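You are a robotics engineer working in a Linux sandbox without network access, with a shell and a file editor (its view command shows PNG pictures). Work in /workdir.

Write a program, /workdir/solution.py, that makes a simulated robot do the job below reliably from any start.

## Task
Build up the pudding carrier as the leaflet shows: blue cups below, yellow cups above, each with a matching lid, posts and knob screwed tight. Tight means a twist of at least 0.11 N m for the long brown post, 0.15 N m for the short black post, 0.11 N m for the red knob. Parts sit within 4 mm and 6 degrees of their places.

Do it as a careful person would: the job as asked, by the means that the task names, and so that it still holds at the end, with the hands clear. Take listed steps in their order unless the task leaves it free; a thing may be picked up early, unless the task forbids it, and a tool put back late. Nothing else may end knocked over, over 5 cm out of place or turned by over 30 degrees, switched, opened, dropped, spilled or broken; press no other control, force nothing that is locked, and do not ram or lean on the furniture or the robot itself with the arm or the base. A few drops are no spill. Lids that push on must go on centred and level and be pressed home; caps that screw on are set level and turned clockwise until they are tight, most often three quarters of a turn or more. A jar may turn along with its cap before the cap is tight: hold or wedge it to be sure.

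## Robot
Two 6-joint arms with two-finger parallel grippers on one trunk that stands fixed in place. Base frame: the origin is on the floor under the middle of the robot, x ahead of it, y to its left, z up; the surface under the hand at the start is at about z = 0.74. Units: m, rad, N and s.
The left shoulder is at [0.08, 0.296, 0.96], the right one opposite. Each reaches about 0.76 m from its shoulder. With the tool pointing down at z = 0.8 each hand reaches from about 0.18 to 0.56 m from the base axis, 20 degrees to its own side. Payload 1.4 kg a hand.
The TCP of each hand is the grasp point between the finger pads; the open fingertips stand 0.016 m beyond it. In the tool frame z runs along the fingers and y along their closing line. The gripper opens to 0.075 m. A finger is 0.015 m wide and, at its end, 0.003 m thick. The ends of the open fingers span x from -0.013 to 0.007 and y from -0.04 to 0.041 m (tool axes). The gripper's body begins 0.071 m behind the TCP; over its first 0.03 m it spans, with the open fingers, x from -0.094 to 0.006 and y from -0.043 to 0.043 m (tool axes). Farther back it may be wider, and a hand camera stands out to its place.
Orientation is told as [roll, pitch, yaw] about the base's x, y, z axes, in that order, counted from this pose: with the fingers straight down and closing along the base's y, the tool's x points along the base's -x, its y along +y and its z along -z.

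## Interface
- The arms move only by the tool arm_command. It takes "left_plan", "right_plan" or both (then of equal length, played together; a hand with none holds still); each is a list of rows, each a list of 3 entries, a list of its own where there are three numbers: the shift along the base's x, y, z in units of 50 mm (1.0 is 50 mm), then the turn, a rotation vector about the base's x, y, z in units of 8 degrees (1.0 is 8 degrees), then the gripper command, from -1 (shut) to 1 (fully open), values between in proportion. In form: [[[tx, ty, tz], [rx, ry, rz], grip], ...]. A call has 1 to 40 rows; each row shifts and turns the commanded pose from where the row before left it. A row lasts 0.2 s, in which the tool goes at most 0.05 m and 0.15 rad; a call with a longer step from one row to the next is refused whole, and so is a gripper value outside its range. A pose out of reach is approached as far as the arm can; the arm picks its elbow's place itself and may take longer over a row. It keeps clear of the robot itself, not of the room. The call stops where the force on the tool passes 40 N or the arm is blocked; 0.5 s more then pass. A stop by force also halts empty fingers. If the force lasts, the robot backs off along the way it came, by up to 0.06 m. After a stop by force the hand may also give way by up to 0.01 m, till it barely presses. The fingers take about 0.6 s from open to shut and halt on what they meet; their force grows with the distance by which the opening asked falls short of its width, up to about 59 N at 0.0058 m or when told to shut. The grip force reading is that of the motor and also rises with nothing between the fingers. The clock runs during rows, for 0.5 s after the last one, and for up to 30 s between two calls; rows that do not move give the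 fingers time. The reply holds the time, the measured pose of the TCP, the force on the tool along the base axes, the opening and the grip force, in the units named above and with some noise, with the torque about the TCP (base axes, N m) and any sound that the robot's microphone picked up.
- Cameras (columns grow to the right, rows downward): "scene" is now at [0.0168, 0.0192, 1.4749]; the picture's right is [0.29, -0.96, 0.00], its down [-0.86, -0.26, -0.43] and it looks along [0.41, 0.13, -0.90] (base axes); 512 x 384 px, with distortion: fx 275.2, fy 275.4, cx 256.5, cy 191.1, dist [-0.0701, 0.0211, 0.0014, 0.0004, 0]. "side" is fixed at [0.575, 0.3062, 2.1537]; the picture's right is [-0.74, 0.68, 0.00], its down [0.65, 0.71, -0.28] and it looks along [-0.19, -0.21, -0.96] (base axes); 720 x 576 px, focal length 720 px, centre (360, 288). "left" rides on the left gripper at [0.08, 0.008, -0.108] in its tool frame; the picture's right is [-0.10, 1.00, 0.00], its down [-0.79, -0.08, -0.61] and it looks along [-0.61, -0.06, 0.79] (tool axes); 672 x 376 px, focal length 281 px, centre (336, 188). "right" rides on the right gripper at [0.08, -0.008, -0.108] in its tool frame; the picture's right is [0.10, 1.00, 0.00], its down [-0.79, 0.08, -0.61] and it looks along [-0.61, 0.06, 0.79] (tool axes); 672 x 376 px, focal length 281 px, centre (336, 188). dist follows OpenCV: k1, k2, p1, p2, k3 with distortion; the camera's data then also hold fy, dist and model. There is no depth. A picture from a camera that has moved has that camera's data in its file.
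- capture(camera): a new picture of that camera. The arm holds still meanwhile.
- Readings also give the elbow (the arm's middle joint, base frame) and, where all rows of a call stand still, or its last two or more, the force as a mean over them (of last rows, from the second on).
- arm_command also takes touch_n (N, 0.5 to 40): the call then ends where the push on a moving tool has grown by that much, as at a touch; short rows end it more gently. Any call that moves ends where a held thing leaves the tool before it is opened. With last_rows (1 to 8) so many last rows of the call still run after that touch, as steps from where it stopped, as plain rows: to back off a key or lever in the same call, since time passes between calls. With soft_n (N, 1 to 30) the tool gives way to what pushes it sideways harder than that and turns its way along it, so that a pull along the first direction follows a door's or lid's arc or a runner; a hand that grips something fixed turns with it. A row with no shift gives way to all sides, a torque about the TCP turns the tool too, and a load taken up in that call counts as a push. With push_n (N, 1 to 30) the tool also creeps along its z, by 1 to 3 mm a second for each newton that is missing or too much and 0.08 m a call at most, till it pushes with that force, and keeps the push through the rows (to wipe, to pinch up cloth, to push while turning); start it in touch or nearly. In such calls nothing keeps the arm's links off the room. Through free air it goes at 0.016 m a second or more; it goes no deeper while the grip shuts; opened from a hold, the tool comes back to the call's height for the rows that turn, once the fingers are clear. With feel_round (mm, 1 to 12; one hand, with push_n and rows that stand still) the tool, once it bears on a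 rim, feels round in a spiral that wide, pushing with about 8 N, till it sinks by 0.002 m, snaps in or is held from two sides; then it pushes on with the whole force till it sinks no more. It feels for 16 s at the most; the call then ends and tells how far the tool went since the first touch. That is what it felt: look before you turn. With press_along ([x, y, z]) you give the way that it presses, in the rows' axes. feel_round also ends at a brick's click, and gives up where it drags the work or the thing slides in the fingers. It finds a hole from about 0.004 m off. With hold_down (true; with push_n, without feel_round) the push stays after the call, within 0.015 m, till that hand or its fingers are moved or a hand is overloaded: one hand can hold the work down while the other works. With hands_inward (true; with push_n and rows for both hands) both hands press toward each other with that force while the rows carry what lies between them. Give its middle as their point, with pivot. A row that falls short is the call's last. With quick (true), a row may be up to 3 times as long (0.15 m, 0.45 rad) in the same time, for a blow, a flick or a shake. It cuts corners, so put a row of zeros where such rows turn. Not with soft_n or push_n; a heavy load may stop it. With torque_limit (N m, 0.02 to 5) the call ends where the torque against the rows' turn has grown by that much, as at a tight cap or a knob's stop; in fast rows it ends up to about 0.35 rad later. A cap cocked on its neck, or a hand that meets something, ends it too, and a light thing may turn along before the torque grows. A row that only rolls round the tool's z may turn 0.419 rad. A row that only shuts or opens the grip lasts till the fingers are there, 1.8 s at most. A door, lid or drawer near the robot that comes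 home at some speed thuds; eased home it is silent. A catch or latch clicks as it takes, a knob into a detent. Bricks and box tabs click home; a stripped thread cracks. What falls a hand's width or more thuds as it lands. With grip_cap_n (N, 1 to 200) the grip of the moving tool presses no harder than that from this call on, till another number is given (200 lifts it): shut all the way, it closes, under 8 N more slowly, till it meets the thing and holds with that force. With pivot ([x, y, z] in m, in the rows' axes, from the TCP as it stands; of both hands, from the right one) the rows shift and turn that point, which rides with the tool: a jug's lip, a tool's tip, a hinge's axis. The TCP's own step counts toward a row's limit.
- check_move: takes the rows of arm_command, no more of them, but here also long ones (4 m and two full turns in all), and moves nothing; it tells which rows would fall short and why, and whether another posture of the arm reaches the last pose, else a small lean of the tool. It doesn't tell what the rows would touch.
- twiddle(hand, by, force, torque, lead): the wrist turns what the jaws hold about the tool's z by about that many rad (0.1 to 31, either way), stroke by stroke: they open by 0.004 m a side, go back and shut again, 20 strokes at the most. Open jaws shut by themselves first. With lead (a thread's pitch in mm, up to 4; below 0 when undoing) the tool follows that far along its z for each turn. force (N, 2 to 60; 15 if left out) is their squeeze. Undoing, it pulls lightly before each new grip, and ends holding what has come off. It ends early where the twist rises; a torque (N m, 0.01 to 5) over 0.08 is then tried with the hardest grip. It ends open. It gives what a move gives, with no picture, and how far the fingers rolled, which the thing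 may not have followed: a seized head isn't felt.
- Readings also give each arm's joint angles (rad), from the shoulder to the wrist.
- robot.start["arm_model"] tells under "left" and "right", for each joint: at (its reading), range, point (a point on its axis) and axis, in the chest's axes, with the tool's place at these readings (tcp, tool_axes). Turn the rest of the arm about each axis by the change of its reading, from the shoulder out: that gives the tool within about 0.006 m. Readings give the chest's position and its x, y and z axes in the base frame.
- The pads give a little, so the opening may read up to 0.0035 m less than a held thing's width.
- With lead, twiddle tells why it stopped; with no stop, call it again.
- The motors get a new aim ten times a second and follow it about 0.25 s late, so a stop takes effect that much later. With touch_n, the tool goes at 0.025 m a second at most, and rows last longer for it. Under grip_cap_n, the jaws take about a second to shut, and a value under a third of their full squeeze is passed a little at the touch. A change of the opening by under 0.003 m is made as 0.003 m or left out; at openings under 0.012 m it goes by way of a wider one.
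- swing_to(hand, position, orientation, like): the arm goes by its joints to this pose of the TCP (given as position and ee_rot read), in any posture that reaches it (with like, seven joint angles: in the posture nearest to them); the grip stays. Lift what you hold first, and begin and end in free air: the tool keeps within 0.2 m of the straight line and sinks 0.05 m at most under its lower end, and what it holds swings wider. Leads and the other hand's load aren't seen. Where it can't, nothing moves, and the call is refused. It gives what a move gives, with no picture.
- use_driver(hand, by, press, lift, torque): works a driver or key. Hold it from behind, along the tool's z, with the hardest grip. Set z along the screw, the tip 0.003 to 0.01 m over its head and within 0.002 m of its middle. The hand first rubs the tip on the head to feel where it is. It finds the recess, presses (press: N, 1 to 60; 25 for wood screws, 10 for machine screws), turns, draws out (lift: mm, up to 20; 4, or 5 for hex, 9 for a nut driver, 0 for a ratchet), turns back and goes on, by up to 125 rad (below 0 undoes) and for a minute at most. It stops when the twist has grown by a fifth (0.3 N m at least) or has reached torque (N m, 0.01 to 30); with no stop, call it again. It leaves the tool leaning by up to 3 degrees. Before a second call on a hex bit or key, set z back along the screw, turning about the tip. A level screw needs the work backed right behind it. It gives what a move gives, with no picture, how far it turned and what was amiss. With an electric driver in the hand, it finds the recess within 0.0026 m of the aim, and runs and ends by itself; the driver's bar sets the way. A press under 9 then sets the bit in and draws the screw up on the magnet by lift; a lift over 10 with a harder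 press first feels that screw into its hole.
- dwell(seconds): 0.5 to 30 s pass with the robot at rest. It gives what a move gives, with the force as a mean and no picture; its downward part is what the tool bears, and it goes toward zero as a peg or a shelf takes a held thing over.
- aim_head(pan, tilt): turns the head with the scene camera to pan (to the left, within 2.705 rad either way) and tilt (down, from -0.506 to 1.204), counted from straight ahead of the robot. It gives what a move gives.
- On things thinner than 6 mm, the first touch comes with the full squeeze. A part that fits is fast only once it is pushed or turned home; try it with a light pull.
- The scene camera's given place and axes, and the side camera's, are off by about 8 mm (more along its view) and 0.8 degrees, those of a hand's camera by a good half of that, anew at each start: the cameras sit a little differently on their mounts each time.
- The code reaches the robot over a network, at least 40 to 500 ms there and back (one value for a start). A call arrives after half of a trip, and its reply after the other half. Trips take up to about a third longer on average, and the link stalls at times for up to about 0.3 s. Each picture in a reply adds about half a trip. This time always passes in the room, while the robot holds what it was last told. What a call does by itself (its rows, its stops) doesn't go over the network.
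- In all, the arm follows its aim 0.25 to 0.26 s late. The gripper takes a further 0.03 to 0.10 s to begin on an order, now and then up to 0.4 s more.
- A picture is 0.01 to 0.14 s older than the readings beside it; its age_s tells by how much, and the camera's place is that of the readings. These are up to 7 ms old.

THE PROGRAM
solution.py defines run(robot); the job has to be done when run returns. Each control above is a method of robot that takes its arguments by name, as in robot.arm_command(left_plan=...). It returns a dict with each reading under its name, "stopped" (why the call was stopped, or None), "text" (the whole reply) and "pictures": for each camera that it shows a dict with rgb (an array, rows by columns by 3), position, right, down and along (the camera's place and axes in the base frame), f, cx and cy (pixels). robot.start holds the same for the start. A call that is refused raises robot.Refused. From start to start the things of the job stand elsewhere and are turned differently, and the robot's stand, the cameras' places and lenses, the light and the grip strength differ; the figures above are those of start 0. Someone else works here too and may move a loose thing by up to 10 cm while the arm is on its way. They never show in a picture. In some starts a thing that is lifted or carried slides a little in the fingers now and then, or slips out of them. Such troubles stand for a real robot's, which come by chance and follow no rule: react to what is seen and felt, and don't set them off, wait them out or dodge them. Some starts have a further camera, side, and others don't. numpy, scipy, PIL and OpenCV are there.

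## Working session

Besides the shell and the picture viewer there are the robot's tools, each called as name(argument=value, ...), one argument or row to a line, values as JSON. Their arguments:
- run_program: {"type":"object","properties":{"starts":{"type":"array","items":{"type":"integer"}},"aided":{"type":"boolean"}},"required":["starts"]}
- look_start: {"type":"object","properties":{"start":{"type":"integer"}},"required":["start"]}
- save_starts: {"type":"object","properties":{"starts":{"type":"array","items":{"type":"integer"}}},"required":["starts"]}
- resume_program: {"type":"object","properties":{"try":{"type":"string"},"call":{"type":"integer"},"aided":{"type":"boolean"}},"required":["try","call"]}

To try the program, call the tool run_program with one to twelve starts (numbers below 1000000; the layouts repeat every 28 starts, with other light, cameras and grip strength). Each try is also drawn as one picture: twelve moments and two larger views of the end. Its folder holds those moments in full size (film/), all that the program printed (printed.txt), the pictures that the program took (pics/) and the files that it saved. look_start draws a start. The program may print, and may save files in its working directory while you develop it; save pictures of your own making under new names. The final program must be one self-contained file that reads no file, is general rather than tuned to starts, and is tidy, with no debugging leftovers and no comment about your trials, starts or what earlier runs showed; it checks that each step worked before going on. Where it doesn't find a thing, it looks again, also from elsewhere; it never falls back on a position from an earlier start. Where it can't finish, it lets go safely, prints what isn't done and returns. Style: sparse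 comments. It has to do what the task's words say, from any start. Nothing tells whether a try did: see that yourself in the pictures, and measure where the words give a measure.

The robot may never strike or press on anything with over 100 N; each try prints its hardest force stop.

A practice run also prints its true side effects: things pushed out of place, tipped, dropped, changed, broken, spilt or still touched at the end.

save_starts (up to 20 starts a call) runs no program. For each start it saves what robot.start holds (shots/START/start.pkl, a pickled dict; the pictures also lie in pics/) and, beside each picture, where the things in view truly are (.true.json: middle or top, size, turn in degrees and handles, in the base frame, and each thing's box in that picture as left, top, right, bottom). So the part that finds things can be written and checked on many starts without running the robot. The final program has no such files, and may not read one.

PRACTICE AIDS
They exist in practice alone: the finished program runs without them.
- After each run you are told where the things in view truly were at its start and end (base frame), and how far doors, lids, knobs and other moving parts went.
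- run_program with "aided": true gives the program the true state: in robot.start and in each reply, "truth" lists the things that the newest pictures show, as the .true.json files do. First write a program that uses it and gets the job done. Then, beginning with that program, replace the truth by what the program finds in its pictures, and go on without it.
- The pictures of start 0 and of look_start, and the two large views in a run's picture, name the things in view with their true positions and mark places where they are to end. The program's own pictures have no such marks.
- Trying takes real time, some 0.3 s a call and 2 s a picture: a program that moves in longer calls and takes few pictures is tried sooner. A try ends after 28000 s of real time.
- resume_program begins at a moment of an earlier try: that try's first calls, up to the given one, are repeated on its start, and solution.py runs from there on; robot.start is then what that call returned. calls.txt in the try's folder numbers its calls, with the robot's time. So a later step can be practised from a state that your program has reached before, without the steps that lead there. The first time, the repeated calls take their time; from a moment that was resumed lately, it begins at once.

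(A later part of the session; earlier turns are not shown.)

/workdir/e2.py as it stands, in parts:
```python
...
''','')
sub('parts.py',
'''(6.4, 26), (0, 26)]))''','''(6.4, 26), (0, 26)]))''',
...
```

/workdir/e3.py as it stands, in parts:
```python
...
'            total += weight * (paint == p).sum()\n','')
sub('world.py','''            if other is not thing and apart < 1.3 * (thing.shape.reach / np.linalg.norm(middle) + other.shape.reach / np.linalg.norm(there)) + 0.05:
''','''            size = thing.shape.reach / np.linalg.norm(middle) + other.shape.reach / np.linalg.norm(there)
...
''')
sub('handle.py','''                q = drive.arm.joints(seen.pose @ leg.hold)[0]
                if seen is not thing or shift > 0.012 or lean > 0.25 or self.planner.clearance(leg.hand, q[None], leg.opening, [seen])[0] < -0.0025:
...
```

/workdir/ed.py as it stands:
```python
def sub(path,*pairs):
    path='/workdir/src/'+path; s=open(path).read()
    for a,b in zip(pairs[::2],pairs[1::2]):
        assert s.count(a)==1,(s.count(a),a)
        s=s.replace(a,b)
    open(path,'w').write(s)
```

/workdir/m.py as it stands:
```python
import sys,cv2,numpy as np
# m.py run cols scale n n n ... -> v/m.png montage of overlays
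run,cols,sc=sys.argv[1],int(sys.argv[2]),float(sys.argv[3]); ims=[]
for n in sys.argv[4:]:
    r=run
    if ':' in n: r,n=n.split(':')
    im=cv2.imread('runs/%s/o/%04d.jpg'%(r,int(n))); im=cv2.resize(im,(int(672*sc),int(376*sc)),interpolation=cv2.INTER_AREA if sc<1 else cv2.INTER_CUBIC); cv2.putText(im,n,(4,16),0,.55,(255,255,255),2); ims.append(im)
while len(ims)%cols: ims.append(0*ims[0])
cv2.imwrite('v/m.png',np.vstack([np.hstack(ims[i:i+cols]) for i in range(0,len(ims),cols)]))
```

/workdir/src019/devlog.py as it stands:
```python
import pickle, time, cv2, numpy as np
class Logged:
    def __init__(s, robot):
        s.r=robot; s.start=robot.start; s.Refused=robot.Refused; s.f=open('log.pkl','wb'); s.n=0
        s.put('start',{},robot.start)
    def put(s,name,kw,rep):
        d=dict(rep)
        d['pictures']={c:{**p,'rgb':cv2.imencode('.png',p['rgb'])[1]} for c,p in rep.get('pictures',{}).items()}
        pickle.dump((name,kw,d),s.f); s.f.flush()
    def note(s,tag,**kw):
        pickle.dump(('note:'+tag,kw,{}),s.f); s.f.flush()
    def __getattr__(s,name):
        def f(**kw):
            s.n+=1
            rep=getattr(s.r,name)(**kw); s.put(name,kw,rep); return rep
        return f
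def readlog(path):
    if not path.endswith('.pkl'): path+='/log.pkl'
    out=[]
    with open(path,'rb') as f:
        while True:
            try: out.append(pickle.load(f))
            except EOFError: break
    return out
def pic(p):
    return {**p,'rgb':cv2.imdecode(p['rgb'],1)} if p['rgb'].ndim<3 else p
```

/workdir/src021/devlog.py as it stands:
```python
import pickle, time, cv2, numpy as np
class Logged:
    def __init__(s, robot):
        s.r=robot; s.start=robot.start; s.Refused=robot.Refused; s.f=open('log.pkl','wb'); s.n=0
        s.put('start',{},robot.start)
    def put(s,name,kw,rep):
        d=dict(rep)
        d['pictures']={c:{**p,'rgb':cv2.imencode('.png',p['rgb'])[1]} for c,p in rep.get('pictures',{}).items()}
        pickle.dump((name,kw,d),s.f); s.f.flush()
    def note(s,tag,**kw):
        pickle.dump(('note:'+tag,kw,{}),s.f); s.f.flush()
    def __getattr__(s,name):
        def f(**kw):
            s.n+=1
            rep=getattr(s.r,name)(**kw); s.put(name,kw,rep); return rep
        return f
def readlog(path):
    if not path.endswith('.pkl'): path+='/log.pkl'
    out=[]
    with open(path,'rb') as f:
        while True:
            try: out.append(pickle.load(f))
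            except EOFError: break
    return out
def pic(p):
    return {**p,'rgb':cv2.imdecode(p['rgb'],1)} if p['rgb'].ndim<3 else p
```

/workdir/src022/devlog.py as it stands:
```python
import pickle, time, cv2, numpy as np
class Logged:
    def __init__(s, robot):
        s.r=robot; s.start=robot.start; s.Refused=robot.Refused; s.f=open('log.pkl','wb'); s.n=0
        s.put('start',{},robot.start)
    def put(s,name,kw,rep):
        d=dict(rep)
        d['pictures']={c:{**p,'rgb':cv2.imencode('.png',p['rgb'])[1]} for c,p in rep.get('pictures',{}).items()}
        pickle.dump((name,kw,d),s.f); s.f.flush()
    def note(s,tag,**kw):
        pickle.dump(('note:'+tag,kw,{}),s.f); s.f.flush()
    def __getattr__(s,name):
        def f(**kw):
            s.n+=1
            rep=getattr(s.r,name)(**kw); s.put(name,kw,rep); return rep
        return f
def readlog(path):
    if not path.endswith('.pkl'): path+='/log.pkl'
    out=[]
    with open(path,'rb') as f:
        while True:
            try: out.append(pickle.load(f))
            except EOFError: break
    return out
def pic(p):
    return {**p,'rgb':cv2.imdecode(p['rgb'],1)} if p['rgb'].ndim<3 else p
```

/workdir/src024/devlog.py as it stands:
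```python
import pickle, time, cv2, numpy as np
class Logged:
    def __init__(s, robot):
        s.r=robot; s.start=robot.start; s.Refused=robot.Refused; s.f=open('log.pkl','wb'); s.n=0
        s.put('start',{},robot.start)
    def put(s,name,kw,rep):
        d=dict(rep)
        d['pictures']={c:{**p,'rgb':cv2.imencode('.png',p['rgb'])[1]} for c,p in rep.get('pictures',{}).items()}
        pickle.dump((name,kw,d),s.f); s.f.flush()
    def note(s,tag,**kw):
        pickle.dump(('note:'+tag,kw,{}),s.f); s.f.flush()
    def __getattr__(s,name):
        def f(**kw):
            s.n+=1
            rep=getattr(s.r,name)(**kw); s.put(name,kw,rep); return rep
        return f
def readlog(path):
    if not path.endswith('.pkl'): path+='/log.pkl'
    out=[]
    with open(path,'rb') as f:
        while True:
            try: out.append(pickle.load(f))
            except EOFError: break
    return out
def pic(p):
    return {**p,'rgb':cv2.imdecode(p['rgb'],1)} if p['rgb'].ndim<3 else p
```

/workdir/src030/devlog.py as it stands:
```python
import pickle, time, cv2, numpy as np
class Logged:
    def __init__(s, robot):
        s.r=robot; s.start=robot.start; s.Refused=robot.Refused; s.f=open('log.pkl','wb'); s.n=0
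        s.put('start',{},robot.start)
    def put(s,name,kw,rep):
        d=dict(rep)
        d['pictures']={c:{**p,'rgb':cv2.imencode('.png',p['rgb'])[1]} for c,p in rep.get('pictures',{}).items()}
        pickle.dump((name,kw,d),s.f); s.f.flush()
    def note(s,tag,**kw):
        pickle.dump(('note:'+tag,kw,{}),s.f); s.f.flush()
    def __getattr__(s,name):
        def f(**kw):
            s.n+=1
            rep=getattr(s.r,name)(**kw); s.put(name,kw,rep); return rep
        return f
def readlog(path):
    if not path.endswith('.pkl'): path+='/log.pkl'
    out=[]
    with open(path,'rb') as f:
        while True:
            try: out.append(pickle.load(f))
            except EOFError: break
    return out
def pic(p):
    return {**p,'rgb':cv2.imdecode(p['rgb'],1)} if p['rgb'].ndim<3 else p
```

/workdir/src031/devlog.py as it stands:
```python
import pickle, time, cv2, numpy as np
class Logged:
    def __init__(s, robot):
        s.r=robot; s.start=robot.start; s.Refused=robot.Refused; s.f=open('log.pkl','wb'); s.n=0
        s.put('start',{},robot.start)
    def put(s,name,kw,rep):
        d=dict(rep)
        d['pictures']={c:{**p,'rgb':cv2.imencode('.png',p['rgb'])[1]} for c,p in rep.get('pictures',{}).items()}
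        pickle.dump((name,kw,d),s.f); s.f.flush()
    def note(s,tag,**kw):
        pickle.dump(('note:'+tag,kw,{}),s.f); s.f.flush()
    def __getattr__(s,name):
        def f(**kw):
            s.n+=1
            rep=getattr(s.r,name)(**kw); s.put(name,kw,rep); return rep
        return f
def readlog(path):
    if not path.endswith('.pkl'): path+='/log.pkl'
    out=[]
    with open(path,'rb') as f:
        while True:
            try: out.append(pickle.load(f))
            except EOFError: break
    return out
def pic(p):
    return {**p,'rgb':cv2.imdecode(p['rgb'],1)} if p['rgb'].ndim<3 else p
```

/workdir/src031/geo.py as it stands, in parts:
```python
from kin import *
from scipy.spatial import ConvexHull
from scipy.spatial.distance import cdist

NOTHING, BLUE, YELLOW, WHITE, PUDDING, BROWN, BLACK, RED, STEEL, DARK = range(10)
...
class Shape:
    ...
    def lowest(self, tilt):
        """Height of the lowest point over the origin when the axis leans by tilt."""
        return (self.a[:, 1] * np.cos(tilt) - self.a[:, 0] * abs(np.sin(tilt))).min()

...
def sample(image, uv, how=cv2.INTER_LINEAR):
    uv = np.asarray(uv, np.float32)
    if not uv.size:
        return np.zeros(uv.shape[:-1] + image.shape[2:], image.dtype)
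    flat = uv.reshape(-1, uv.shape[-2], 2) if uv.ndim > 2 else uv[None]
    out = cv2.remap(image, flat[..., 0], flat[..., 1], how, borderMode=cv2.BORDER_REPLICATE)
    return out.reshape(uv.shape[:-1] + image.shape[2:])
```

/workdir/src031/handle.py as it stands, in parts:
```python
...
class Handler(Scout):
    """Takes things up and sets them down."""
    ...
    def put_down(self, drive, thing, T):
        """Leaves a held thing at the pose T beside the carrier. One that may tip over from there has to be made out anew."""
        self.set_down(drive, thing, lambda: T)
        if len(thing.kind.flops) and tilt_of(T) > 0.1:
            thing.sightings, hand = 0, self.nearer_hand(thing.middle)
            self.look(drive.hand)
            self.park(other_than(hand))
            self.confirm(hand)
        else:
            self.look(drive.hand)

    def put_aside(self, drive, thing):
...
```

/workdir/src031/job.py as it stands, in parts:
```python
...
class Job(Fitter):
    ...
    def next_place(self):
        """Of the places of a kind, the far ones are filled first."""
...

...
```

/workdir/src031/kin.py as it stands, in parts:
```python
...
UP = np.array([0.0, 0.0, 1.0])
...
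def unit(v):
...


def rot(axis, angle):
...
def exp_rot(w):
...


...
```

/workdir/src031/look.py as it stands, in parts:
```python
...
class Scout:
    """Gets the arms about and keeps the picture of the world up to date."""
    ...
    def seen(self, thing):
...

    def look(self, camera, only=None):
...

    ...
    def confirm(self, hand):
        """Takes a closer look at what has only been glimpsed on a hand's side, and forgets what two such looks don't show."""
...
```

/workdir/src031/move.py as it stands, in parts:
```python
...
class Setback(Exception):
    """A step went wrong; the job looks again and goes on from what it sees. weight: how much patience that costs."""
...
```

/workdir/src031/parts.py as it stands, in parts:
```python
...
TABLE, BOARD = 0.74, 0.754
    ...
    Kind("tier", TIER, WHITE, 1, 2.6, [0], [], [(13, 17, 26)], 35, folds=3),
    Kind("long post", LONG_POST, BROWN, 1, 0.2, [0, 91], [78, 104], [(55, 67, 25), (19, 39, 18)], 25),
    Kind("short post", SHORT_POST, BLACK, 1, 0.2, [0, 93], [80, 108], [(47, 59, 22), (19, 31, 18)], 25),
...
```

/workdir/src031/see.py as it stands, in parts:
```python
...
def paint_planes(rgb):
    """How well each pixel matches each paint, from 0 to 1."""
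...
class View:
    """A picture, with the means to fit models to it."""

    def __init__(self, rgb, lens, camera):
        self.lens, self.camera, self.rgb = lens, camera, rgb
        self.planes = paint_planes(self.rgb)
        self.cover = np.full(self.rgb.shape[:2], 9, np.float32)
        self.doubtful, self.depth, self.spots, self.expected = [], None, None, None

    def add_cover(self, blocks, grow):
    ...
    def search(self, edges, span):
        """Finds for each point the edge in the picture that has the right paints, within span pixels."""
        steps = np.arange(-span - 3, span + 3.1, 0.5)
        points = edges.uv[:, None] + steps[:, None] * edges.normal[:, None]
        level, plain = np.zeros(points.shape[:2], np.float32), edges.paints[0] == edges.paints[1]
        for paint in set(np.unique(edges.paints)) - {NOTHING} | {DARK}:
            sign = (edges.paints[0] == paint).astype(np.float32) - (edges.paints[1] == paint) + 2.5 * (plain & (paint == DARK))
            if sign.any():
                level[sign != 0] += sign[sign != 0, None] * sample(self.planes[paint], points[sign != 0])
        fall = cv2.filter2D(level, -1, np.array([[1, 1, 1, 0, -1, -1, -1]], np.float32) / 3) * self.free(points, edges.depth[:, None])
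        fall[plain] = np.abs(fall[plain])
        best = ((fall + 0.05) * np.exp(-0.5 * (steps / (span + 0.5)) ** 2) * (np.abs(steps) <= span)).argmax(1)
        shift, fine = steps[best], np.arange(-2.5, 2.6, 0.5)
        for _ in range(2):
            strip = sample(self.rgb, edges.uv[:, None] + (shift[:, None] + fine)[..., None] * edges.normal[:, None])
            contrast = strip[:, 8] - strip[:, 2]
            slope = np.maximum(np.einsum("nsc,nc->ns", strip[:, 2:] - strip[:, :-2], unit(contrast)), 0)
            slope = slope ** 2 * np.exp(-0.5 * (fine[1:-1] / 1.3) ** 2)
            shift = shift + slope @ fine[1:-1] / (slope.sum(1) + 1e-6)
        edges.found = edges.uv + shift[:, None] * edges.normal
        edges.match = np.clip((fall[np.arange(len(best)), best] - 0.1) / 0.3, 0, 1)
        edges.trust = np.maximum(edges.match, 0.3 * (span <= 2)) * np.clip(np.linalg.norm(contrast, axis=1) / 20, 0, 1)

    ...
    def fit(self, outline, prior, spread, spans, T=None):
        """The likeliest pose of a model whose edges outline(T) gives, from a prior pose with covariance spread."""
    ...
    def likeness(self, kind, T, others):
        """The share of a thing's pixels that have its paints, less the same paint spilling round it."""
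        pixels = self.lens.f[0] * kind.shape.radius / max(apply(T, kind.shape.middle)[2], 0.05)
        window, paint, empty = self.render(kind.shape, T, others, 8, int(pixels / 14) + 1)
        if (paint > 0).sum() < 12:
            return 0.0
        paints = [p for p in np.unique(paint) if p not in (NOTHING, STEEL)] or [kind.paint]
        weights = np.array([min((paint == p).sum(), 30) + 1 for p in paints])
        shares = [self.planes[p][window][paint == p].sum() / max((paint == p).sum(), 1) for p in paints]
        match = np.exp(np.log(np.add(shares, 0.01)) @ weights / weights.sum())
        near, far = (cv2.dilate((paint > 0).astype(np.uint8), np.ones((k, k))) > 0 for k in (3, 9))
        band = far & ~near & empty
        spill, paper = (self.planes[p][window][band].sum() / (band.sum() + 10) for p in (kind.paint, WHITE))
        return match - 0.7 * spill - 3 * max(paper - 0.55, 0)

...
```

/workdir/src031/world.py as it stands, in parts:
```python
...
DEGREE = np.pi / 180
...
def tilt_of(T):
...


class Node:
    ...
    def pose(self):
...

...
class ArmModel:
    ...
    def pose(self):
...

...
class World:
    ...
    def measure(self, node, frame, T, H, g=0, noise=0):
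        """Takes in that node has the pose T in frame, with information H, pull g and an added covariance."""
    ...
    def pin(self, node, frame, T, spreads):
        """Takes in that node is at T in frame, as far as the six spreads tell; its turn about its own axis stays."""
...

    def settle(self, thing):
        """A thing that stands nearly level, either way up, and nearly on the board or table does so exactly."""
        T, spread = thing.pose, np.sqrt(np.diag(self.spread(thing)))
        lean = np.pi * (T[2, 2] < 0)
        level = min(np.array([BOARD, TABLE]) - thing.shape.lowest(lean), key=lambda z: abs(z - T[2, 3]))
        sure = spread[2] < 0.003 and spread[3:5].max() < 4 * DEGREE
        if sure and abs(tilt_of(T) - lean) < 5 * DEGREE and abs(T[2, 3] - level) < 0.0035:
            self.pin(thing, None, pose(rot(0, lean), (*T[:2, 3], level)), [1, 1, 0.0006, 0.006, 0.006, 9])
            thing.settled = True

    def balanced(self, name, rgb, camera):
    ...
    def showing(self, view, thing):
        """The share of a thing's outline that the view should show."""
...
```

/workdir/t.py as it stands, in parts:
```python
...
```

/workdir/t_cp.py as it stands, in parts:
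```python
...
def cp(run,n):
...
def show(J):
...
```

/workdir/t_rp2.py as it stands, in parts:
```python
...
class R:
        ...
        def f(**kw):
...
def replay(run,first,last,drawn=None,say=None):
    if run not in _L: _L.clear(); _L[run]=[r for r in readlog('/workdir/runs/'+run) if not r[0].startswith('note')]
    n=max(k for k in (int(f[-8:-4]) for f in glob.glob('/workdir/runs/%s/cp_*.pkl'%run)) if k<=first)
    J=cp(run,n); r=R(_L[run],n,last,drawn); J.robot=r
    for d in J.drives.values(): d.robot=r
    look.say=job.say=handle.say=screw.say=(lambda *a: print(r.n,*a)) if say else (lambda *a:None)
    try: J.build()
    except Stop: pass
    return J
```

```bash
cd /workdir && cat > e7.py <<'EOF'
from ed import sub
sub('world.py',
'''    def settle(self, thing):
        """A thing that stands nearly level, either way up, and nearly on the board or table does so exactly."""
        T, spread = thing.pose, np.sqrt(np.diag(self.spread(thing)))
        lean = np.pi * (T[2, 2] < 0)
        level = min(np.array([BOARD, TABLE]) - thing.shape.lowest(lean), key=lambda z: abs(z - T[2, 3]))
        sure = spread[2] < 0.003 and spread[3:5].max() < 4 * DEGREE
        if sure and abs(tilt_of(T) - lean) < 5 * DEGREE and abs(T[2, 3] - level) < 0.0035:
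            self.pin(thing, None, pose(rot(0, lean), (*T[:2, 3], level)), [1, 1, 0.0006, 0.006, 0.006, 9])
            thing.settled = True
''','''    def settle(self, thing, leans=(0, np.pi)):
        """A thing that nearly rests on the board or the table, with its axis at nearly one of some leans, does so exactly."""
        T, spread = thing.pose, self.spread(thing)
        lean = min(leans, key=lambda lean: abs(lean - tilt_of(T)))
        level = min(np.array([BOARD, TABLE]) - thing.shape.lowest(lean), key=lambda z: abs(z - T[2, 3]))
        sure = T[2, :3] @ spread[:3, :3] @ T[2, :3] < 0.003 ** 2 and np.diag(spread)[3:5].max() < (4 * DEGREE) ** 2
        if sure and abs(tilt_of(T) - lean) < 5 * DEGREE and abs(T[2, 3] - level) < 0.0035:
            R, H = exp_rot(unit(np.cross(UP, T[:3, 2])) * (lean - tilt_of(T))) @ T[:3, :3], np.zeros((6, 6))
            tipping = null_space([UP, R[2]], 0.01)
            H[:3, :3], H[3:, 3:] = np.outer(R[2], R[2]) / 0.0006 ** 2, tipping @ tipping.T / 0.006 ** 2
            self.measure(thing, None, pose(R, (*T[:2, 3], level)), H)
            thing.settled = True
''')
sub('geo.py','from scipy.spatial import ConvexHull\n','from scipy.linalg import null_space\nfrom scipy.spatial import ConvexHull\n')
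sub('handle.py',
'''            self.confirm(hand)
        else:
''','''            self.confirm(hand)
        else:
            self.world.settle(thing, thing.kind.leans)
''')
sub('parts.py','[0, 91], [78, 104]','[0, 90.6], [78, 104]')
sub('see.py',
'''        self.planes = paint_planes(self.rgb)
''','''        self.planes = paint_planes(self.rgb)
        self.shaded = {**self.planes, BLUE: self.planes[BLUE] + 0.6 * self.planes[BLACK]}
''',
'''    """A picture, with the means to fit models to it."""''','''    """A picture, with the means to fit models to it. shaded allows for blue looking black where little light falls."""''',
'sample(self.planes[paint], points[sign != 0])','sample(self.shaded[paint], points[sign != 0])',
'shares = [self.planes[p][window]','shares = [self.shaded[p][window]',
'spill, paper = (self.planes[p][window]','spill, paper = (self.shaded[p][window]')
EOF
python e7.py; timeout 560 python t.py "long post" 031:284:42:100 2>&1 | tail -70 | cut -c1-160;  cat t_un.py; cat t_w1.py
```

```text
== 284
46 loose + [642.845 -67.17  755.926] tilt 102.3 low -14.5 [1.015 3.394 4.132 9.946 5.842 0.   ] [(None, 169.0)] 0.79
48 loose + [642.852 -67.056 755.956] tilt 102.4 low -14.4 [0.985 3.38  4.124 9.353 5.227 0.   ] [(None, 169.0)] 0.82
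52 held + [643.148 -66.688 786.33 ] tilt 102.7 low 15.8 [ 1.067  3.397  4.195 20.415 19.963  1.063] [(None, 170.0)] 0.89
54 held + [ 395.85  -194.92   788.614] tilt 91.3 low 21.7 [ 1.042  3.52   3.522 19.231 19.048  2.796] [(None, -178.0)] 0.88
56 held + [ 392.235 -195.453  769.935] tilt 91.0 low 2.8 [ 1.074  3.504  3.485 18.378 18.214  2.842] [(None, -178.0)] 0.86
61 loose + [ 389.133 -197.143  766.642] tilt 90.7 low -0.8 [1.068 3.452 3.509 9.759 5.848 2.814] [(None, -179.0)] 0.72
Setback: the right arm has run into something
Setback: the right arm has run into something
  diverged at 64 capture arm_command
# replay the survey pictures of an unaided run (joint readings from the given camera poses)
import sys, glob, json; sys.path.insert(0,'/workdir/src')
from devview import *; from plan import *; from lib0 import load
np.set_printoptions(precision=1,suppress=True,linewidth=200)
def pics(run):
    for f in sorted(glob.glob('/workdir/runs/%s/pics/*.png'%run),key=lambda f:(int(f.split('/')[-1].split('_')[0]),'scene' not in f)):
        n,c=f.split('/')[-1][:-4].split('_')
        if c=='side': continue
        p={k:np.array(v) if isinstance(v,list) else v for k,v in json.load(open(f[:-4]+'.json')).items()}
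        p['rgb']=cv2.imread(f)[...,::-1].copy(); yield int(n),c,p
def replay(run,count,each=None,plain=False):
    W=World(); P=Planner(W)
    if plain: W.balanced=lambda n,rgb,c: rgb
    for h in SIDE: W.move_arm(h,P.parked[h],np.zeros(6),.075)
    for k,(n,c,p) in enumerate(pics(run)):
        if k>=count: break
        for h in SIDE:
            q=ik(h,given_camera(p)@inv(camera_mount(h)))[0] if h==c else P.parked[h]
            if n or h==c: W.move_arm(h,q,np.zeros(6),.075)
        v=W.observe(c,p)
        if k in (3,4,5,12): W.find_board()
        if each: each(W,v,n,c)
    return W
if __name__=='__main__':
    import os
    for run in sys.argv[1:]:
        s=int(run.split('start')[1]); truth=load(s%28)[1]
        W=replay(run,18,plain=bool(os.environ.get('PLAIN'))); out,extra=compare(W,truth)
        print(run,'gain',{c:(WOOD/np.median(w,0)*100).round().astype(int).tolist() for c,w in W.wood.items()},'miss',[o[0] for o in out if o[1] is None],'once',[o[0] for o in out if o[1] is not None and o[4].sightings<2],'bad',[(o[0],o[1].round(),round(o[2])) for o in out if o[1] is not None and (np.linalg.norm(o[1])>9 or abs(o[2])>10)],'extra',[(e.kind.name,e.middle.round(2).tolist(),e.sightings) for e in extra],'score %.3f'%np.mean([t.fit.score for t in W.things if t.fit]),flush=True)
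import sys; sys.path.insert(0,'src')
from devview import *; from lib0 import load; from mont import mont
import time
np.set_printoptions(precision=1,suppress=True,linewidth=200)
ims=[]
for s in map(int,sys.argv[1:]):
    d,truth=load(s); W=World(); feed(W,d); t=time.time()
    for c in ('scene','right','left'):
        v=W.observe(c,d['pictures'][c]); ims.append(overlay(W,v))
    out,extra=compare(W,truth); ok=[o for o in out if o[1] is not None]; m=np.median([o[1] for o in ok],0) if ok else 0
    print(s,'%.0fs'%(time.time()-t),'base',[b.middle.round(3).tolist() for b in W.of('base')],'off',m,'miss',[o[0] for o in out if o[1] is None],'bad',[(o[0],(o[1]-m).round(),round(o[2])) for o in ok if np.linalg.norm(o[1]-m)>6 or abs(o[2])>10],'extra',[(e.kind.name,e.middle.round(2).tolist()) for e in extra])
mont(ims[:9],'v/a.png',3,.9,False)
```

```bash
cd /workdir && (python t_un.py $(cd runs; ls -d 028_*) > o1.txt 2>&1 &) ; (python t_un.py $(cd runs; ls -d 025_*) > o2.txt 2>&1 &); grep -n -B32 -A6 "SETBACK" runs/031_start301/dev.txt | cut -c1-200 | grep -v checkpoint;  grep -n -B5 -A8 "SETBACK" runs/031_start307/dev.txt | cut -c1-200 | grep -v checkpoint
```

```text
81-332|630   in hand True 0.79 [    7.3    -0.     29.4 -2323.4 -1775.4   375.5] [ 0.4  0.8  0.8  9.5  8.1 58.4]
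82-333|632   over [ 0.957 -0.261  0.436]
83-334|633   down [-0.014  0.126 -0.163]
84-338|638   set blue lid True 0.85 [1.  0.2 0.4 0. ] [-0.68   0.705  0.195]
86-338|638 take blue lid right [ 0.345 -0.191  0.768] cost 0.51 tilt 1.05 tool 1.05 [0.416 0.045 0.803]
87-347|655   closed 15.10 left [-0.123  1.028  0.155]
88-349|657   in hand True 0.82 [   1.5   -0.9   31.1    2.8 3139.1   23.7] [ 0.8  0.5  1.1 17.2 14.9  8.4]
89-351|661   in hand True 0.80 [   0.9   -0.6   31.4    2.3 3138.6   26.7] [ 0.6  0.4  1.  13.6 11.   8.4]
90-353|663   in hand True 0.83 [   0.8   -0.6   31.5    1.6 3136.9   30. ] [ 0.6  0.4  1.  11.4  9.3  8.4]
91-358|668   over [ 1.687  0.649 -0.299]
92-359|670   down [-1.055  0.814 -0.207]
93-363|674   set blue lid True 0.76 [ 0.9 -0.7  0.4  0. ] [-0.332  0.815 -0.749]
95-369|688 inspect [('long post', 0, 0, [0.1, -0.7, 0.1, 0.0]), ('blue cup', 0, 3, [1.3, -0.3, 0.0, 0.0]), ('blue cup', 0, 15, [1.3, -0.2, 0.1, 0.0]), ('blue cup', 0, 0, [1.1, -0.3, 0.1, 0.0]), ('blue
97-369|688 take tier right [ 0.522 -0.22   0.764] cost 0.62 tilt 0.20 tool 20.14 [0.47  0.045 0.839]
98-376|699   closed 25.00 left [-0.322  0.632  0.467]
99-378|700   in hand True 0.68 [    5.9    -0.2    23.1 -1408.5 -2447.9   251.1] [0.5 0.6 0.7 3.  3.2 5.1]
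100-381|711   own True [    6.1    -0.2    23.  -1407.9 -2447.2   252.2] [0.5 0.5 0.6 2.4 2.6 4.7]
101-382|711   in hand True 0.80 [    6.3    -0.     22.8 -1408.4 -2448.5   249.4] [0.4 0.5 0.6 2.2 2.5 4.7]
102-384|713   own True [    6.3    -0.     22.8 -1407.9 -2448.2   250.2] [0.4 0.4 0.6 2.  2.3 4.6]
103-385|713   in hand True 0.83 [    6.4     0.1    22.8 -1408.1 -2449.1   248.8] [0.4 0.4 0.6 2.  2.2 4.6]
104-390|719   over [-0.201  0.067  0.013] [0.6 0.6 0.5 2.3 1.9 3.3] turn [  0.2   0.3 119.9]
105-391|721   slid [-0.2  0.3 19.2] turn [  0.    0.2 120.1]
106-392|723   slid [0.249 0.092 0.665] turn [ -0.1  -0.1 120.1]
107-393|723   own True [    6.4     0.     23.  -1394.2 -2445.2   255.8] [0.5 0.6 0.7 3.  3.2 5.1]
108-394|723   in hand True 0.84 [    6.2     0.1    23.2 -1395.3 -2446.8   255. ] [0.5 0.5 0.6 2.7 2.9 5. ]
109-394|723   on stud 0.90 [0.766 0.663 0.886] 0.30 [1.1 1.1 0.4 2.6 2.5 6.2]
110-398|728   set tier True 0.77 [ 1.   0.6  0.3 -4.7] [0.138 0.957 0.629]
111-401|736   again tier True 0.77 [ 0.6  1.1  0.3 -4.7]
112-403|740   again tier True 0.75 [ 0.5  0.9  0.3 -4.8]
113:403|740 SETBACK the tier doesn't sit in its place
114-409|754 inspect [('long post', 0, 7, [0.1, -0.7, 0.1, 0.0]), ('blue cup', 0, 17, [1.4, -0.3, 0.0, 0.0]), ('blue cup', 0, 29, [1.3, -0.2, 0.1, 0.0]), ('blue cup', 0, 14, [1.2, -0.3, 0.1, 0.0]), ('b
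116-409|754 take tier left [0.469 0.045 0.85 ] cost 0.57 tilt 0.25 tool 19.95 [0.47  0.045 0.839]
117-417|768   closed 25.00 left [1.341 0.801 0.88 ]
118-419|770   in hand True 0.72 [    2.7     0.2    21.4 -2547.6 -1457.3   446.8] [0.5 0.6 0.6 3.2 3.2 5.1]
119-422|775   own True [    2.8     0.1    21.7 -2614.1 -1355.6   461.3] [0.6 0.7 0.7 3.2 3.3 5.1]
106-363|723   on stud 0.24 [0.207 0.695 0.237] -0.00 [0.9 0.9 0.4 2.7 2.9 6.1]
107-367|730   set tier True 0.77 [1.  0.6 0.3 0. ] [0.143 0.999 0.553]
109-367|730 take yellow cup left [0.489 0.179 0.775] cost 0.16 tilt 0.30 tool 29.70 [ 0.46  -0.043  0.842]
110-375|750   closed 0.00 left [1.097 0.89  0.81 ]
111:378|753 SETBACK the grip missed the yellow cup
112-378|753 take yellow cup left [0.428 0.187 0.775] cost 0.16 tilt 0.28 tool 29.76 [ 0.46  -0.042  0.842]
113-384|767   closed 54.10 left [ 0.722 -0.222  0.396]
114-386|768   in hand True 0.78 [   12.3     0.3    25.7 -1627.7 -2143.6   447. ] [0.5 1.  0.6 5.7 8.3 8.1]
115-388|776   in hand True 0.76 [   12.4     0.3    25.8 -1626.8 -2142.1   447.7] [0.4 0.9 0.5 4.3 6.4 8.1]
116-390|778   in hand True 0.74 [   12.4     0.3    25.7 -1626.3 -2141.7   448.9] [0.4 0.8 0.5 3.6 5.6 8.1]
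117-391|780   over [-0.321  0.945 -0.843]
118-392|781   down [-0.18  -0.838 -1.062]
119-396|786   set yellow cup True 0.78 [1.4 0.  1.  0. ] [ 0.115 -1.408 -0.037]
```

```bash
cd /workdir && ls runs/031_start307/o | awk '$1>"0365" && $1<"0384"' | tr '\n' ' '; python - <<'EOF'
import sys; sys.path.insert(0,'/workdir/src')
from devlog import *
L=[r for r in readlog('/workdir/runs/031_start307') if not r[0].startswith('note')]
for n in range(366,380): print(n,L[n][0],L[n][2].get('time_s'),[t['centre'] for t in L[n][2].get('truth',[]) if 'yellow pud' in t['name']])
EOF
sleep 100; cat o1.txt o2.txt
```

```text
0367.jpg 0371.jpg 0373.jpg 0378.jpg 0380.jpg 0382.jpg 366 arm_command 730.5 [[0.485, 0.176, 0.775], [0.543, 0.324, 0.775], [0.585, 0.21, 0.769]]
367 capture None [[0.485, 0.176, 0.775], [0.543, 0.324, 0.775], [0.585, 0.21, 0.769]]
368 arm_command 736.1 [[0.485, 0.176, 0.775], [0.543, 0.324, 0.775], [0.585, 0.21, 0.769]]
369 arm_command 738.5 [[0.424, 0.183, 0.775], [0.543, 0.324, 0.775], [0.585, 0.21, 0.769]]
370 arm_command 739.9 [[0.424, 0.183, 0.775], [0.543, 0.324, 0.775], [0.585, 0.21, 0.769]]
371 capture None [[0.424, 0.183, 0.775], [0.543, 0.324, 0.775], [0.585, 0.21, 0.769]]
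372 arm_command 743.0 [[0.424, 0.183, 0.775], [0.543, 0.324, 0.775], [0.585, 0.21, 0.769]]
373 capture None [[0.424, 0.183, 0.775], [0.543, 0.324, 0.775], [0.585, 0.21, 0.769]]
374 arm_command 745.9 [[0.424, 0.183, 0.775], [0.543, 0.324, 0.775], [0.585, 0.21, 0.769]]
375 arm_command 749.7 [[0.424, 0.183, 0.775], [0.543, 0.324, 0.775], [0.585, 0.21, 0.769]]
376 arm_command 751.2 [[0.424, 0.183, 0.775], [0.543, 0.324, 0.775], [0.585, 0.21, 0.769]]
377 arm_command 753.2 [[0.424, 0.183, 0.775], [0.543, 0.324, 0.775], [0.585, 0.21, 0.769]]
378 capture None [[0.424, 0.183, 0.775], [0.543, 0.324, 0.775], [0.585, 0.21, 0.769]]
379 arm_command 760.3 [[0.424, 0.183, 0.775], [0.543, 0.324, 0.775], [0.585, 0.21, 0.769]]
028_start120 gain {'scene': [125, 129, 130], 'left': [121, 129, 139], 'right': [113, 122, 133]} miss ['short post'] once ['yellow cup', 'long post'] bad [] extra [('short post', [0.38, -0.15, 0.78], 1), ('yellow cup', [0.56, 0.26, 0.77], 0)] score 0.814
028_start121 gain {'scene': [131, 124, 117], 'left': [95, 88, 82], 'right': [116, 113, 111]} miss [] once [] bad [('tier', array([-9., -3.,  0.]), 0), ('yellow lid', array([-9., -1.,  0.]), 0)] extra [] score 0.840
028_start122 gain {'scene': [106, 107, 103], 'left': [95, 95, 92], 'right': [103, 103, 98]} miss [] once [] bad [('blue cup', array([-11.,   2.,  -0.]), 0), ('blue lid', array([-13.,   2.,   0.]), 0), ('blue cup', array([-13.,   1.,   0.]), 0), ('blue lid', array([-12.,   1.,   0.]), 0), ('yellow cup', array([-11.,   0.,  -0.]), 0), ('yellow lid', array([-10.,  -0.,   0.]), 0), ('yellow cup', array([-13.,   2.,   0.]), 0), ('yellow lid', array([-12.,  -1.,   1.]), -1), ('yellow cup', array([-11.,   1.,  -0.]), 0), ('long post', array([-9.,  1., -1.]), 0)] extra [] score 0.829
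028_start123 gain {'scene': [92, 95, 99], 'left': [98, 102, 107], 'right': [111, 116, 126]} miss [] once [] bad [('yellow cup', array([-9.,  0.,  0.]), 0), ('yellow lid', array([-9., -1.,  2.]), -2)] extra [] score 0.845
028_start124 gain {'scene': [117, 119, 114], 'left': [108, 111, 109], 'right': [97, 96, 92]} miss [] once [] bad [('tier', array([-9., -4.,  0.]), 0), ('blue cup', array([-8., -4., -0.]), 0), ('blue cup', array([-9., -3., -0.]), 0), ('blue lid', array([-9., -4.,  0.]), 0), ('yellow lid', array([-9., -4.,  0.]), 0), ('short post', array([-9., -5., -1.]), 0)] extra [] score 0.851
028_start125 gain {'scene': [83, 85, 88], 'left': [120, 134, 149], 'right': [89, 94, 100]} miss [] once ['long post'] bad [] extra [('long post', [0.28, 0.3, 0.77], 0)] score 0.845
025_start102 gain {'scene': [100, 96, 89], 'left': [105, 99, 91], 'right': [103, 101, 93]} miss [] once ['blue cup'] bad [('blue lid', array([ 8., -4.,  0.]), 0), ('blue cup', array([  3., -13.,   3.]), 6), ('yellow cup', array([ 8., -6., -1.]), 1)] extra [('short post', [0.76, -0.56, 0.76], 0)] score 0.861
025_start103 gain {'scene': [106, 101, 99], 'left': [78, 79, 80], 'right': [100, 104, 111]} miss [] once [] bad [('yellow cup', array([ 2., -2.,  2.]), 85)] extra [] score 0.839
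025_start104 gain {'scene': [102, 109, 121], 'left': [93, 98, 104], 'right': [107, 108, 117]} miss [] once [] bad [('tier', array([-17.,  -6.,   0.]), 0), ('blue cup', array([-13.,  -6.,  -0.]), 0), ('blue lid', array([-12.,  -4.,  -0.]), 0), ('blue cup', array([-13.,  -5.,  -0.]), 0), ('blue lid', array([-13.,  -5.,   0.]), 0), ('blue cup', array([-16.,  -4.,  -0.]), 0), ('blue lid', array([-16.,  -4.,  -0.]), 0), ('yellow cup', array([-12.,  -6.,  -0.]), 0), ('yellow lid', array([-12.,  -3.,   0.]), 0), ('yellow cup', array([-10.,  -7.,  -0.]), 1), ('yellow lid', array([-11.,  -4.,   0.]), 0), ('yellow cup', array([-14.,  -4.,  -0.]), 0), ('yellow lid', array([-18.,  -5.,   0.]), 0), ('long post', array([-14.,  -1.,  -3.]), -3), ('short post', array([-17.,  -3.,   1.]), -6), ('knob', array([-16.,  -6.,  -1.]), 0)] extra [('short post', [0.8, -0.62, 0.76], 0)] score 0.848
025_start105 gain {'scene': [116, 115, 110], 'left': [92, 89, 82], 'right': [113, 109, 101]} miss [] once [] bad [('tier', array([-17., -10.,  -0.]), 0), ('blue cup', array([-10., -10.,  -0.]), 0), ('blue cup', array([-8., -6., -0.]), 0), ('blue lid', array([-10.,  -6.,   0.]), 0), ('blue cup', array([-16.,  -5.,  -0.]), 0), ('blue lid', array([-17.,  -6.,  -0.]), 0), ('yellow cup', array([ -7., -12.,   0.]), 0), ('yellow lid', array([-8., -5.,  0.]), 0), ('yellow cup', array([ -8., -11.,   0.]), 0), ('yellow cup', array([-9., -9., -0.]), 0), ('yellow lid', array([-20.,  -7.,   0.]), 0), ('long post', array([-12.,  -6.,  -1.]), 0), ('short post', array([-11., -11.,  -1.]), 0), ('knob', array([-14.,  -5.,  -1.]), 0)] extra [('short post', [0.17, -0.1, 0.76], 0), ('short post', [0.74, 0.23, 0.76], 0)] score 0.859
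025_start106 gain {'scene': [115, 112, 107], 'left': [85, 94, 98], 'right': [115, 119, 126]} miss [] once ['yellow cup'] bad [('blue lid', array([-9.,  2.,  0.]), 0), ('yellow cup', array([-9.,  2.,  0.]), 0), ('yellow lid', array([-9.,  1.,  0.]), 0), ('yellow cup', array([-29., -12.,   7.]), 0), ('yellow lid', array([-10.,   2.,   1.]), 0), ('yellow cup', array([-9.,  3.,  0.]), 0)] extra [('yellow lid', [0.67, 0.23, 0.77], 0)] score 0.857
025_start107 gain {'scene': [88, 93, 89], 'left': [79, 79, 74], 'right': [86, 88, 85]} miss [] once ['blue lid', 'knob'] bad [('blue cup', array([-10.,  -2.,  -0.]), 0), ('blue lid', array([-11.,  -3.,   0.]), 0), ('blue cup', array([-10.,  -3.,  -0.]), 0), ('blue lid', array([-10.,  -4.,   0.]), 0), ('blue cup', array([-9., -4., -0.]), 0), ('yellow cup', array([-11.,  -3.,  -0.]), 0), ('yellow lid', array([-11.,  -4.,   0.]), 0), ('yellow cup', array([-11.,  -3.,  -0.]), 0), ('yellow lid', array([-11.,  -3.,   0.]), 0), ('yellow cup', array([-10.,  -3.,  -0.]), 0), ('long post', array([-11.,  -4.,  -1.]), 1), ('short post', array([-10.,  -3.,  -1.]), 1), ('knob', array([-10.,  -5.,   3.]), 2)] extra [] score 0.836
```

```bash
cd /workdir && python m.py 031_start307 2 1 367 371 373 378
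```

```text
(no output)
```

View /workdir/v/m.png

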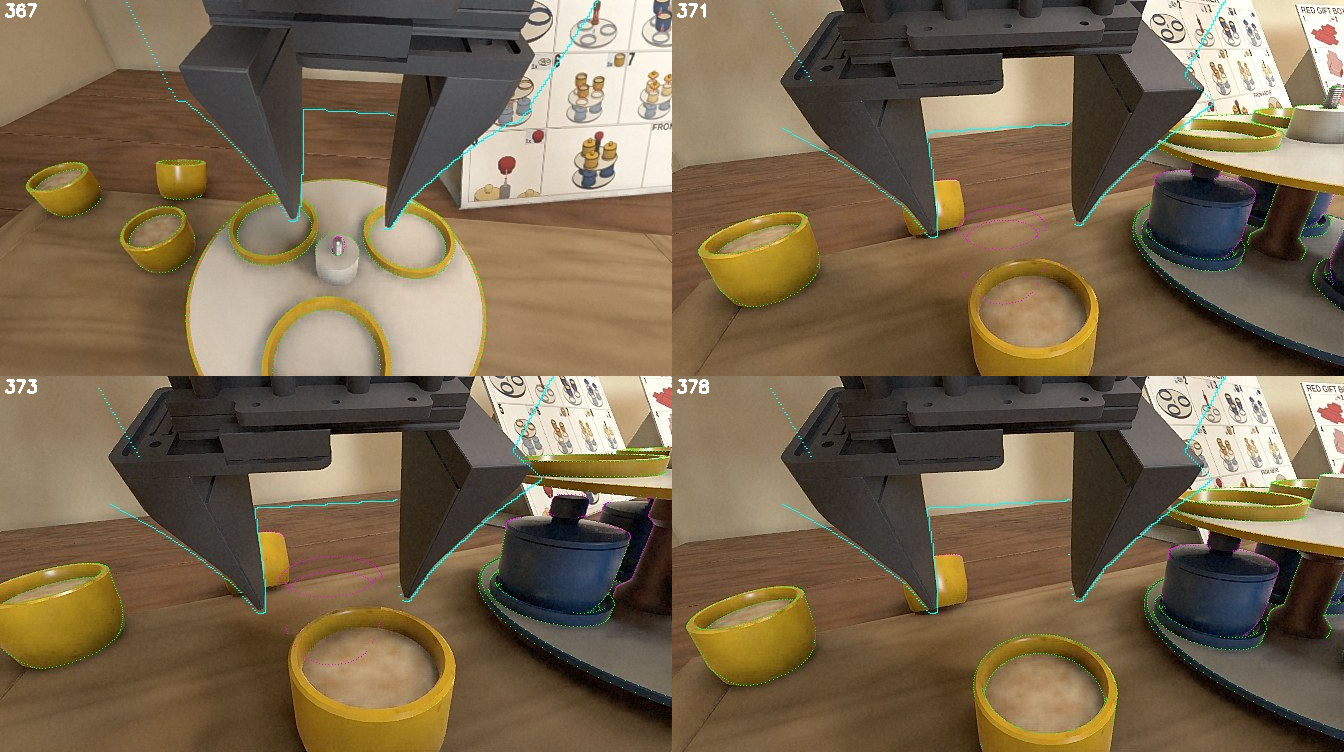

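```bash
cd /workdir && cat o1.txt o2.txt | sed 's/bad \[.*\] extra/extra/' | cut -c1-330 | tail -14; sed -i "s#sys.path.insert(0,'/workdir/src')#sys.path.insert(0,'/workdir/'+__import__('os').environ.get('SRC','src'))#" t_rp2.py t_cp.py; grep -n "sys.path" src/dev*.py t_rp2.py t_cp.py; cat > t_ap.py <<'EOF'
# scores of the target at the approach looks
from t_rp2 import *
import world, handle, t_rp2, glob
orf=handle.Handler.refind; ol=look.Scout.look
last=[None]
def lk(self,camera,only=None):
    last[0]=ol(self,camera,only); return last[0]
look.Scout.look=lk
class Next(BaseException): pass
def rf(self,thing,camera):
    try: s=orf(self,thing,camera)
    except Exception: s=None
    d=[(round(sc,2),round(l,2)) for t,sc,l in last[0].doubtful if t is thing]
    print(run,self.robot.n,thing.kind.name,'same' if s is thing else 'NEW' if s else 'GONE','seen %.2f'%thing.fit.score if self.seen(thing) else 'UNSEEN show %.2f'%self.world.showing(last[0],thing),d,flush=True)
    if s is None: raise Setback('gone')
    return s
handle.Handler.refind=rf
def gr(self,*a): raise Stop
handle.Handler.grasp=gr
for run in sys.argv[1:]:
    ns=sorted(int(f[-8:-4]) for f in glob.glob('runs/%s/cp_*.pkl'%run))
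    for n in ns[:-1]:
        J=cp(run,n); p=J.next_place()
        if p is not None and p.thing is None and J.inspected: replay(run,n,n+30)
EOF
pgrep -f t_un.py
```

```text
028_start123 gain {'scene': [92, 95, 99], 'left': [98, 102, 107], 'right': [111, 116, 126]} miss [] once [] extra [] score 0.845
028_start124 gain {'scene': [117, 119, 114], 'left': [108, 111, 109], 'right': [97, 96, 92]} miss [] once [] extra [] score 0.851
028_start125 gain {'scene': [83, 85, 88], 'left': [120, 134, 149], 'right': [89, 94, 100]} miss [] once ['long post'] extra [('long post', [0.28, 0.3, 0.77], 0)] score 0.845
028_start126 gain {'scene': [114, 123, 126], 'left': [101, 104, 105], 'right': [117, 125, 134]} miss [] once [] extra [] score 0.862
028_start127 gain {'scene': [91, 95, 95], 'left': [83, 80, 78], 'right': [87, 89, 93]} miss [] once ['blue cup'] extra [] score 0.853
025_start102 gain {'scene': [100, 96, 89], 'left': [105, 99, 91], 'right': [103, 101, 93]} miss [] once ['blue cup'] extra [('short post', [0.76, -0.56, 0.76], 0)] score 0.861
025_start103 gain {'scene': [106, 101, 99], 'left': [78, 79, 80], 'right': [100, 104, 111]} miss [] once [] extra [] score 0.839
025_start104 gain {'scene': [102, 109, 121], 'left': [93, 98, 104], 'right': [107, 108, 117]} miss [] once [] extra [('short post', [0.8, -0.62, 0.76], 0)] score 0.848
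025_start105 gain {'scene': [116, 115, 110], 'left': [92, 89, 82], 'right': [113, 109, 101]} miss [] once [] extra [('short post', [0.17, -0.1, 0.76], 0), ('short post', [0.74, 0.23, 0.76], 0)] score 0.859
025_start106 gain {'scene': [115, 112, 107], 'left': [85, 94, 98], 'right': [115, 119, 126]} miss [] once ['yellow cup'] extra [('yellow lid', [0.67, 0.23, 0.77], 0)] score 0.857
025_start107 gain {'scene': [88, 93, 89], 'left': [79, 79, 74], 'right': [86, 88, 85]} miss [] once ['blue lid', 'knob'] extra [] score 0.836
025_start108 gain {'scene': [91, 89, 85], 'left': [102, 103, 109], 'right': [105, 108, 115]} miss [] once [] extra [] score 0.829
025_start109 gain {'scene': [100, 107, 108], 'left': [103, 106, 111], 'right': [136, 140, 147]} miss [] once [] extra [] score 0.833
025_start110 gain {'scene': [97, 96, 90], 'left': [93, 96, 96], 'right': [109, 102, 98]} miss ['short post'] once [] extra [] score 0.870
t_rp2.py:2:import sys, glob; sys.path.insert(0,'/workdir/'+__import__('os').environ.get('SRC','src'))
t_cp.py:1:import sys; sys.path.insert(0,'/workdir/'+__import__('os').environ.get('SRC','src'))
13265
13268
```

```bash
cd /workdir && while pgrep -f t_un.py >/dev/null; do sleep 5; done; cat o1.txt o2.txt | sed 's/bad \[.*\] extra/extra/; s/gain {.*}//' | cut -c1-230 | grep -E "start(12[89]|13[01]|11[123])"; (SRC=src031 timeout 400 python t_ap.py 031_start307 031_start281 031_start288 031_start305 031_start299 031_start301 > o1.txt 2>&1 &); SRC=src031 timeout 400 python t_ap.py 031_start282 031_start284 031_start285 031_start289 031_start302 031_start306 > o2.txt 2>&1; cat o1.txt o2.txt | grep -c seen;  cat o1.txt o2.txt | grep -v "same seen 0.[6-9]" | head -60
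```

```text
028_start128  miss [] once ['short post'] extra [] score 0.846
028_start129  miss [] once [] extra [] score 0.837
028_start130  miss [] once ['blue cup', 'short post'] extra [('blue lid', [0.64, 0.39, 0.76], 0)] score 0.867
028_start131  miss ['yellow cup'] once ['knob'] extra [('yellow lid', [0.66, 0.21, 0.76], 1)] score 0.825
025_start111  miss [] once [] extra [] score 0.821
025_start112  miss [] once [] extra [] score 0.803
025_start113  miss [] once ['long post'] extra [] score 0.848
98
031_start307 222 blue cup same UNSEEN show 1.00 [(np.float64(0.52), np.float64(0.34))]
031_start307 238 blue cup same UNSEEN show 1.00 [(np.float64(0.51), np.float64(0.69))]
031_start307 371 yellow cup same UNSEEN show 1.00 [(np.float64(0.14), np.float64(0.24))]
031_start307 373 yellow cup same UNSEEN show 1.00 [(np.float64(0.12), np.float64(0.2))]
Setback: the long post can't be gripped where it lies
031_start281 363 blue cup NEW UNSEEN show 0.92 [(np.float64(0.5), np.float64(0.54))]
031_start281 366 blue cup GONE UNSEEN show 1.00 [(np.float64(0.02), np.float64(0.01))]
Setback: gone
031_start281 373 blue cup NEW UNSEEN show 1.00 [(np.float64(0.52), np.float64(0.59))]
Setback: the blue cup can't be gripped where it lies
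031_start281 384 blue cup NEW UNSEEN show 0.90 [(np.float64(0.52), np.float64(0.58))]
031_start281 387 blue cup GONE UNSEEN show 1.00 [(np.float64(0.35), np.float64(-0.02))]
Setback: gone
031_start281 373 blue cup NEW UNSEEN show 1.00 [(np.float64(0.52), np.float64(0.59))]
Setback: the blue cup can't be gripped where it lies
031_start281 384 blue cup NEW UNSEEN show 0.90 [(np.float64(0.52), np.float64(0.58))]
031_start281 387 blue cup GONE UNSEEN show 1.00 [(np.float64(0.35), np.float64(-0.02))]
Setback: gone
031_start281 395 blue cup NEW UNSEEN show 0.94 [(np.float64(0.54), np.float64(0.58))]
031_start281 399 blue cup GONE UNSEEN show 1.00 [(np.float64(0.05), np.float64(0.02))]
031_start284 525 yellow cup NEW UNSEEN show 0.77 [(np.float64(0.53), np.float64(0.3))]
031_start284 528 yellow cup same seen 0.56 []
031_start284 530 yellow cup NEW UNSEEN show 0.41 [(np.float64(0.44), np.float64(0.61))]
031_start285 35 short post same UNSEEN show 0.51 []
031_start285 37 short post same UNSEEN show 0.19 []
```

```bash
cd /workdir && ls runs/031_start284/o | awk '$1>"0518" && $1<"0545"' | tr '\n' ' '; grep -A12 "^52[0-9]|" runs/031_start284/dev.txt | head -20 | cut -c1-180; python m.py 031_start284 2 1 525 528 530 031_start285:35; python - <<'EOF'
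import sys; sys.path.insert(0,'/workdir/src')
from devlog import *
L=[r for r in readlog('/workdir/runs/031_start284') if not r[0].startswith('note')]
for n in (520,525,528,530): print(n,L[n][0],[(t['centre'],t.get('tilt'),t['yaw']) for t in L[n][2].get('truth',[]) if 'yellow pud' in t['name']])
EOF
```

```text
0519.jpg 0523.jpg 0525.jpg 0528.jpg 0530.jpg 0533.jpg 0535.jpg 0539.jpg 0541.jpg 0543.jpg 526|804 take yellow cup left [0.562 0.247 0.772] cost 5.56 tilt 90.65 tool 19.35 [0.361 0.09  0.78 ]
531|815 take yellow cup left [0.562 0.24  0.775] cost 0.25 tilt 0.32 tool 39.68 [ 0.504 -0.007  0.846]
537|822   closed 54.20 left [ 1.301 -0.74   0.943]
539|823   in hand True 0.74 [   17.4     0.     22.5  -313.9 -2409.8   121.7] [1.1 0.6 0.6 9.7 7.2 7.8]
541|828   in hand True 0.69 [   17.4     0.2    22.6  -313.7 -2411.7   123.1] [1.  0.5 0.5 7.2 5.3 7.8]
543|830   in hand True 0.76 [   17.3     0.2    22.7  -313.7 -2412.4   123.3] [0.9 0.5 0.5 6.1 4.4 7.8]
544|831   over [-0.034  0.253 -1.341]
545|832   down [-0.168 -1.365 -0.321]
549|836   set yellow cup True 0.80 [1.2 0.2 0.4 0. ] [ 0.163 -1.212  0.216]
549|836 checkpoint 
549|836 take yellow cup left [0.585 0.369 0.767] cost 0.56 tilt 87.81 tool 23.23 [ 0.424 -0.055  0.846]
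555|846   closed 54.20 left [-1.213 -0.96  -0.431]
557|847   in hand True 0.82 [   27.4     0.2    15.8  -251.2 -1898.4   172.9] [ 1.2  0.7  0.5 18.8 21.3  2.7]
520 arm_command [([0.56, 0.244, 0.775], 0, -166.0), ([0.582, 0.374, 0.767], 88, 6.0), ([0.506, -0.099, 0.86], 5, -120.0)]
525 capture [([0.56, 0.244, 0.775], 0, -166.0), ([0.582, 0.374, 0.767], 88, 6.0), ([0.506, -0.099, 0.86], 5, -120.0)]
528 capture [([0.56, 0.244, 0.775], 0, -166.0), ([0.582, 0.374, 0.767], 88, 6.0), ([0.506, -0.099, 0.86], 5, -120.0)]
530 capture [([0.56, 0.244, 0.775], 0, -166.0), ([0.582, 0.374, 0.767], 88, 6.0), ([0.506, -0.099, 0.86], 5, -120.0)]
```

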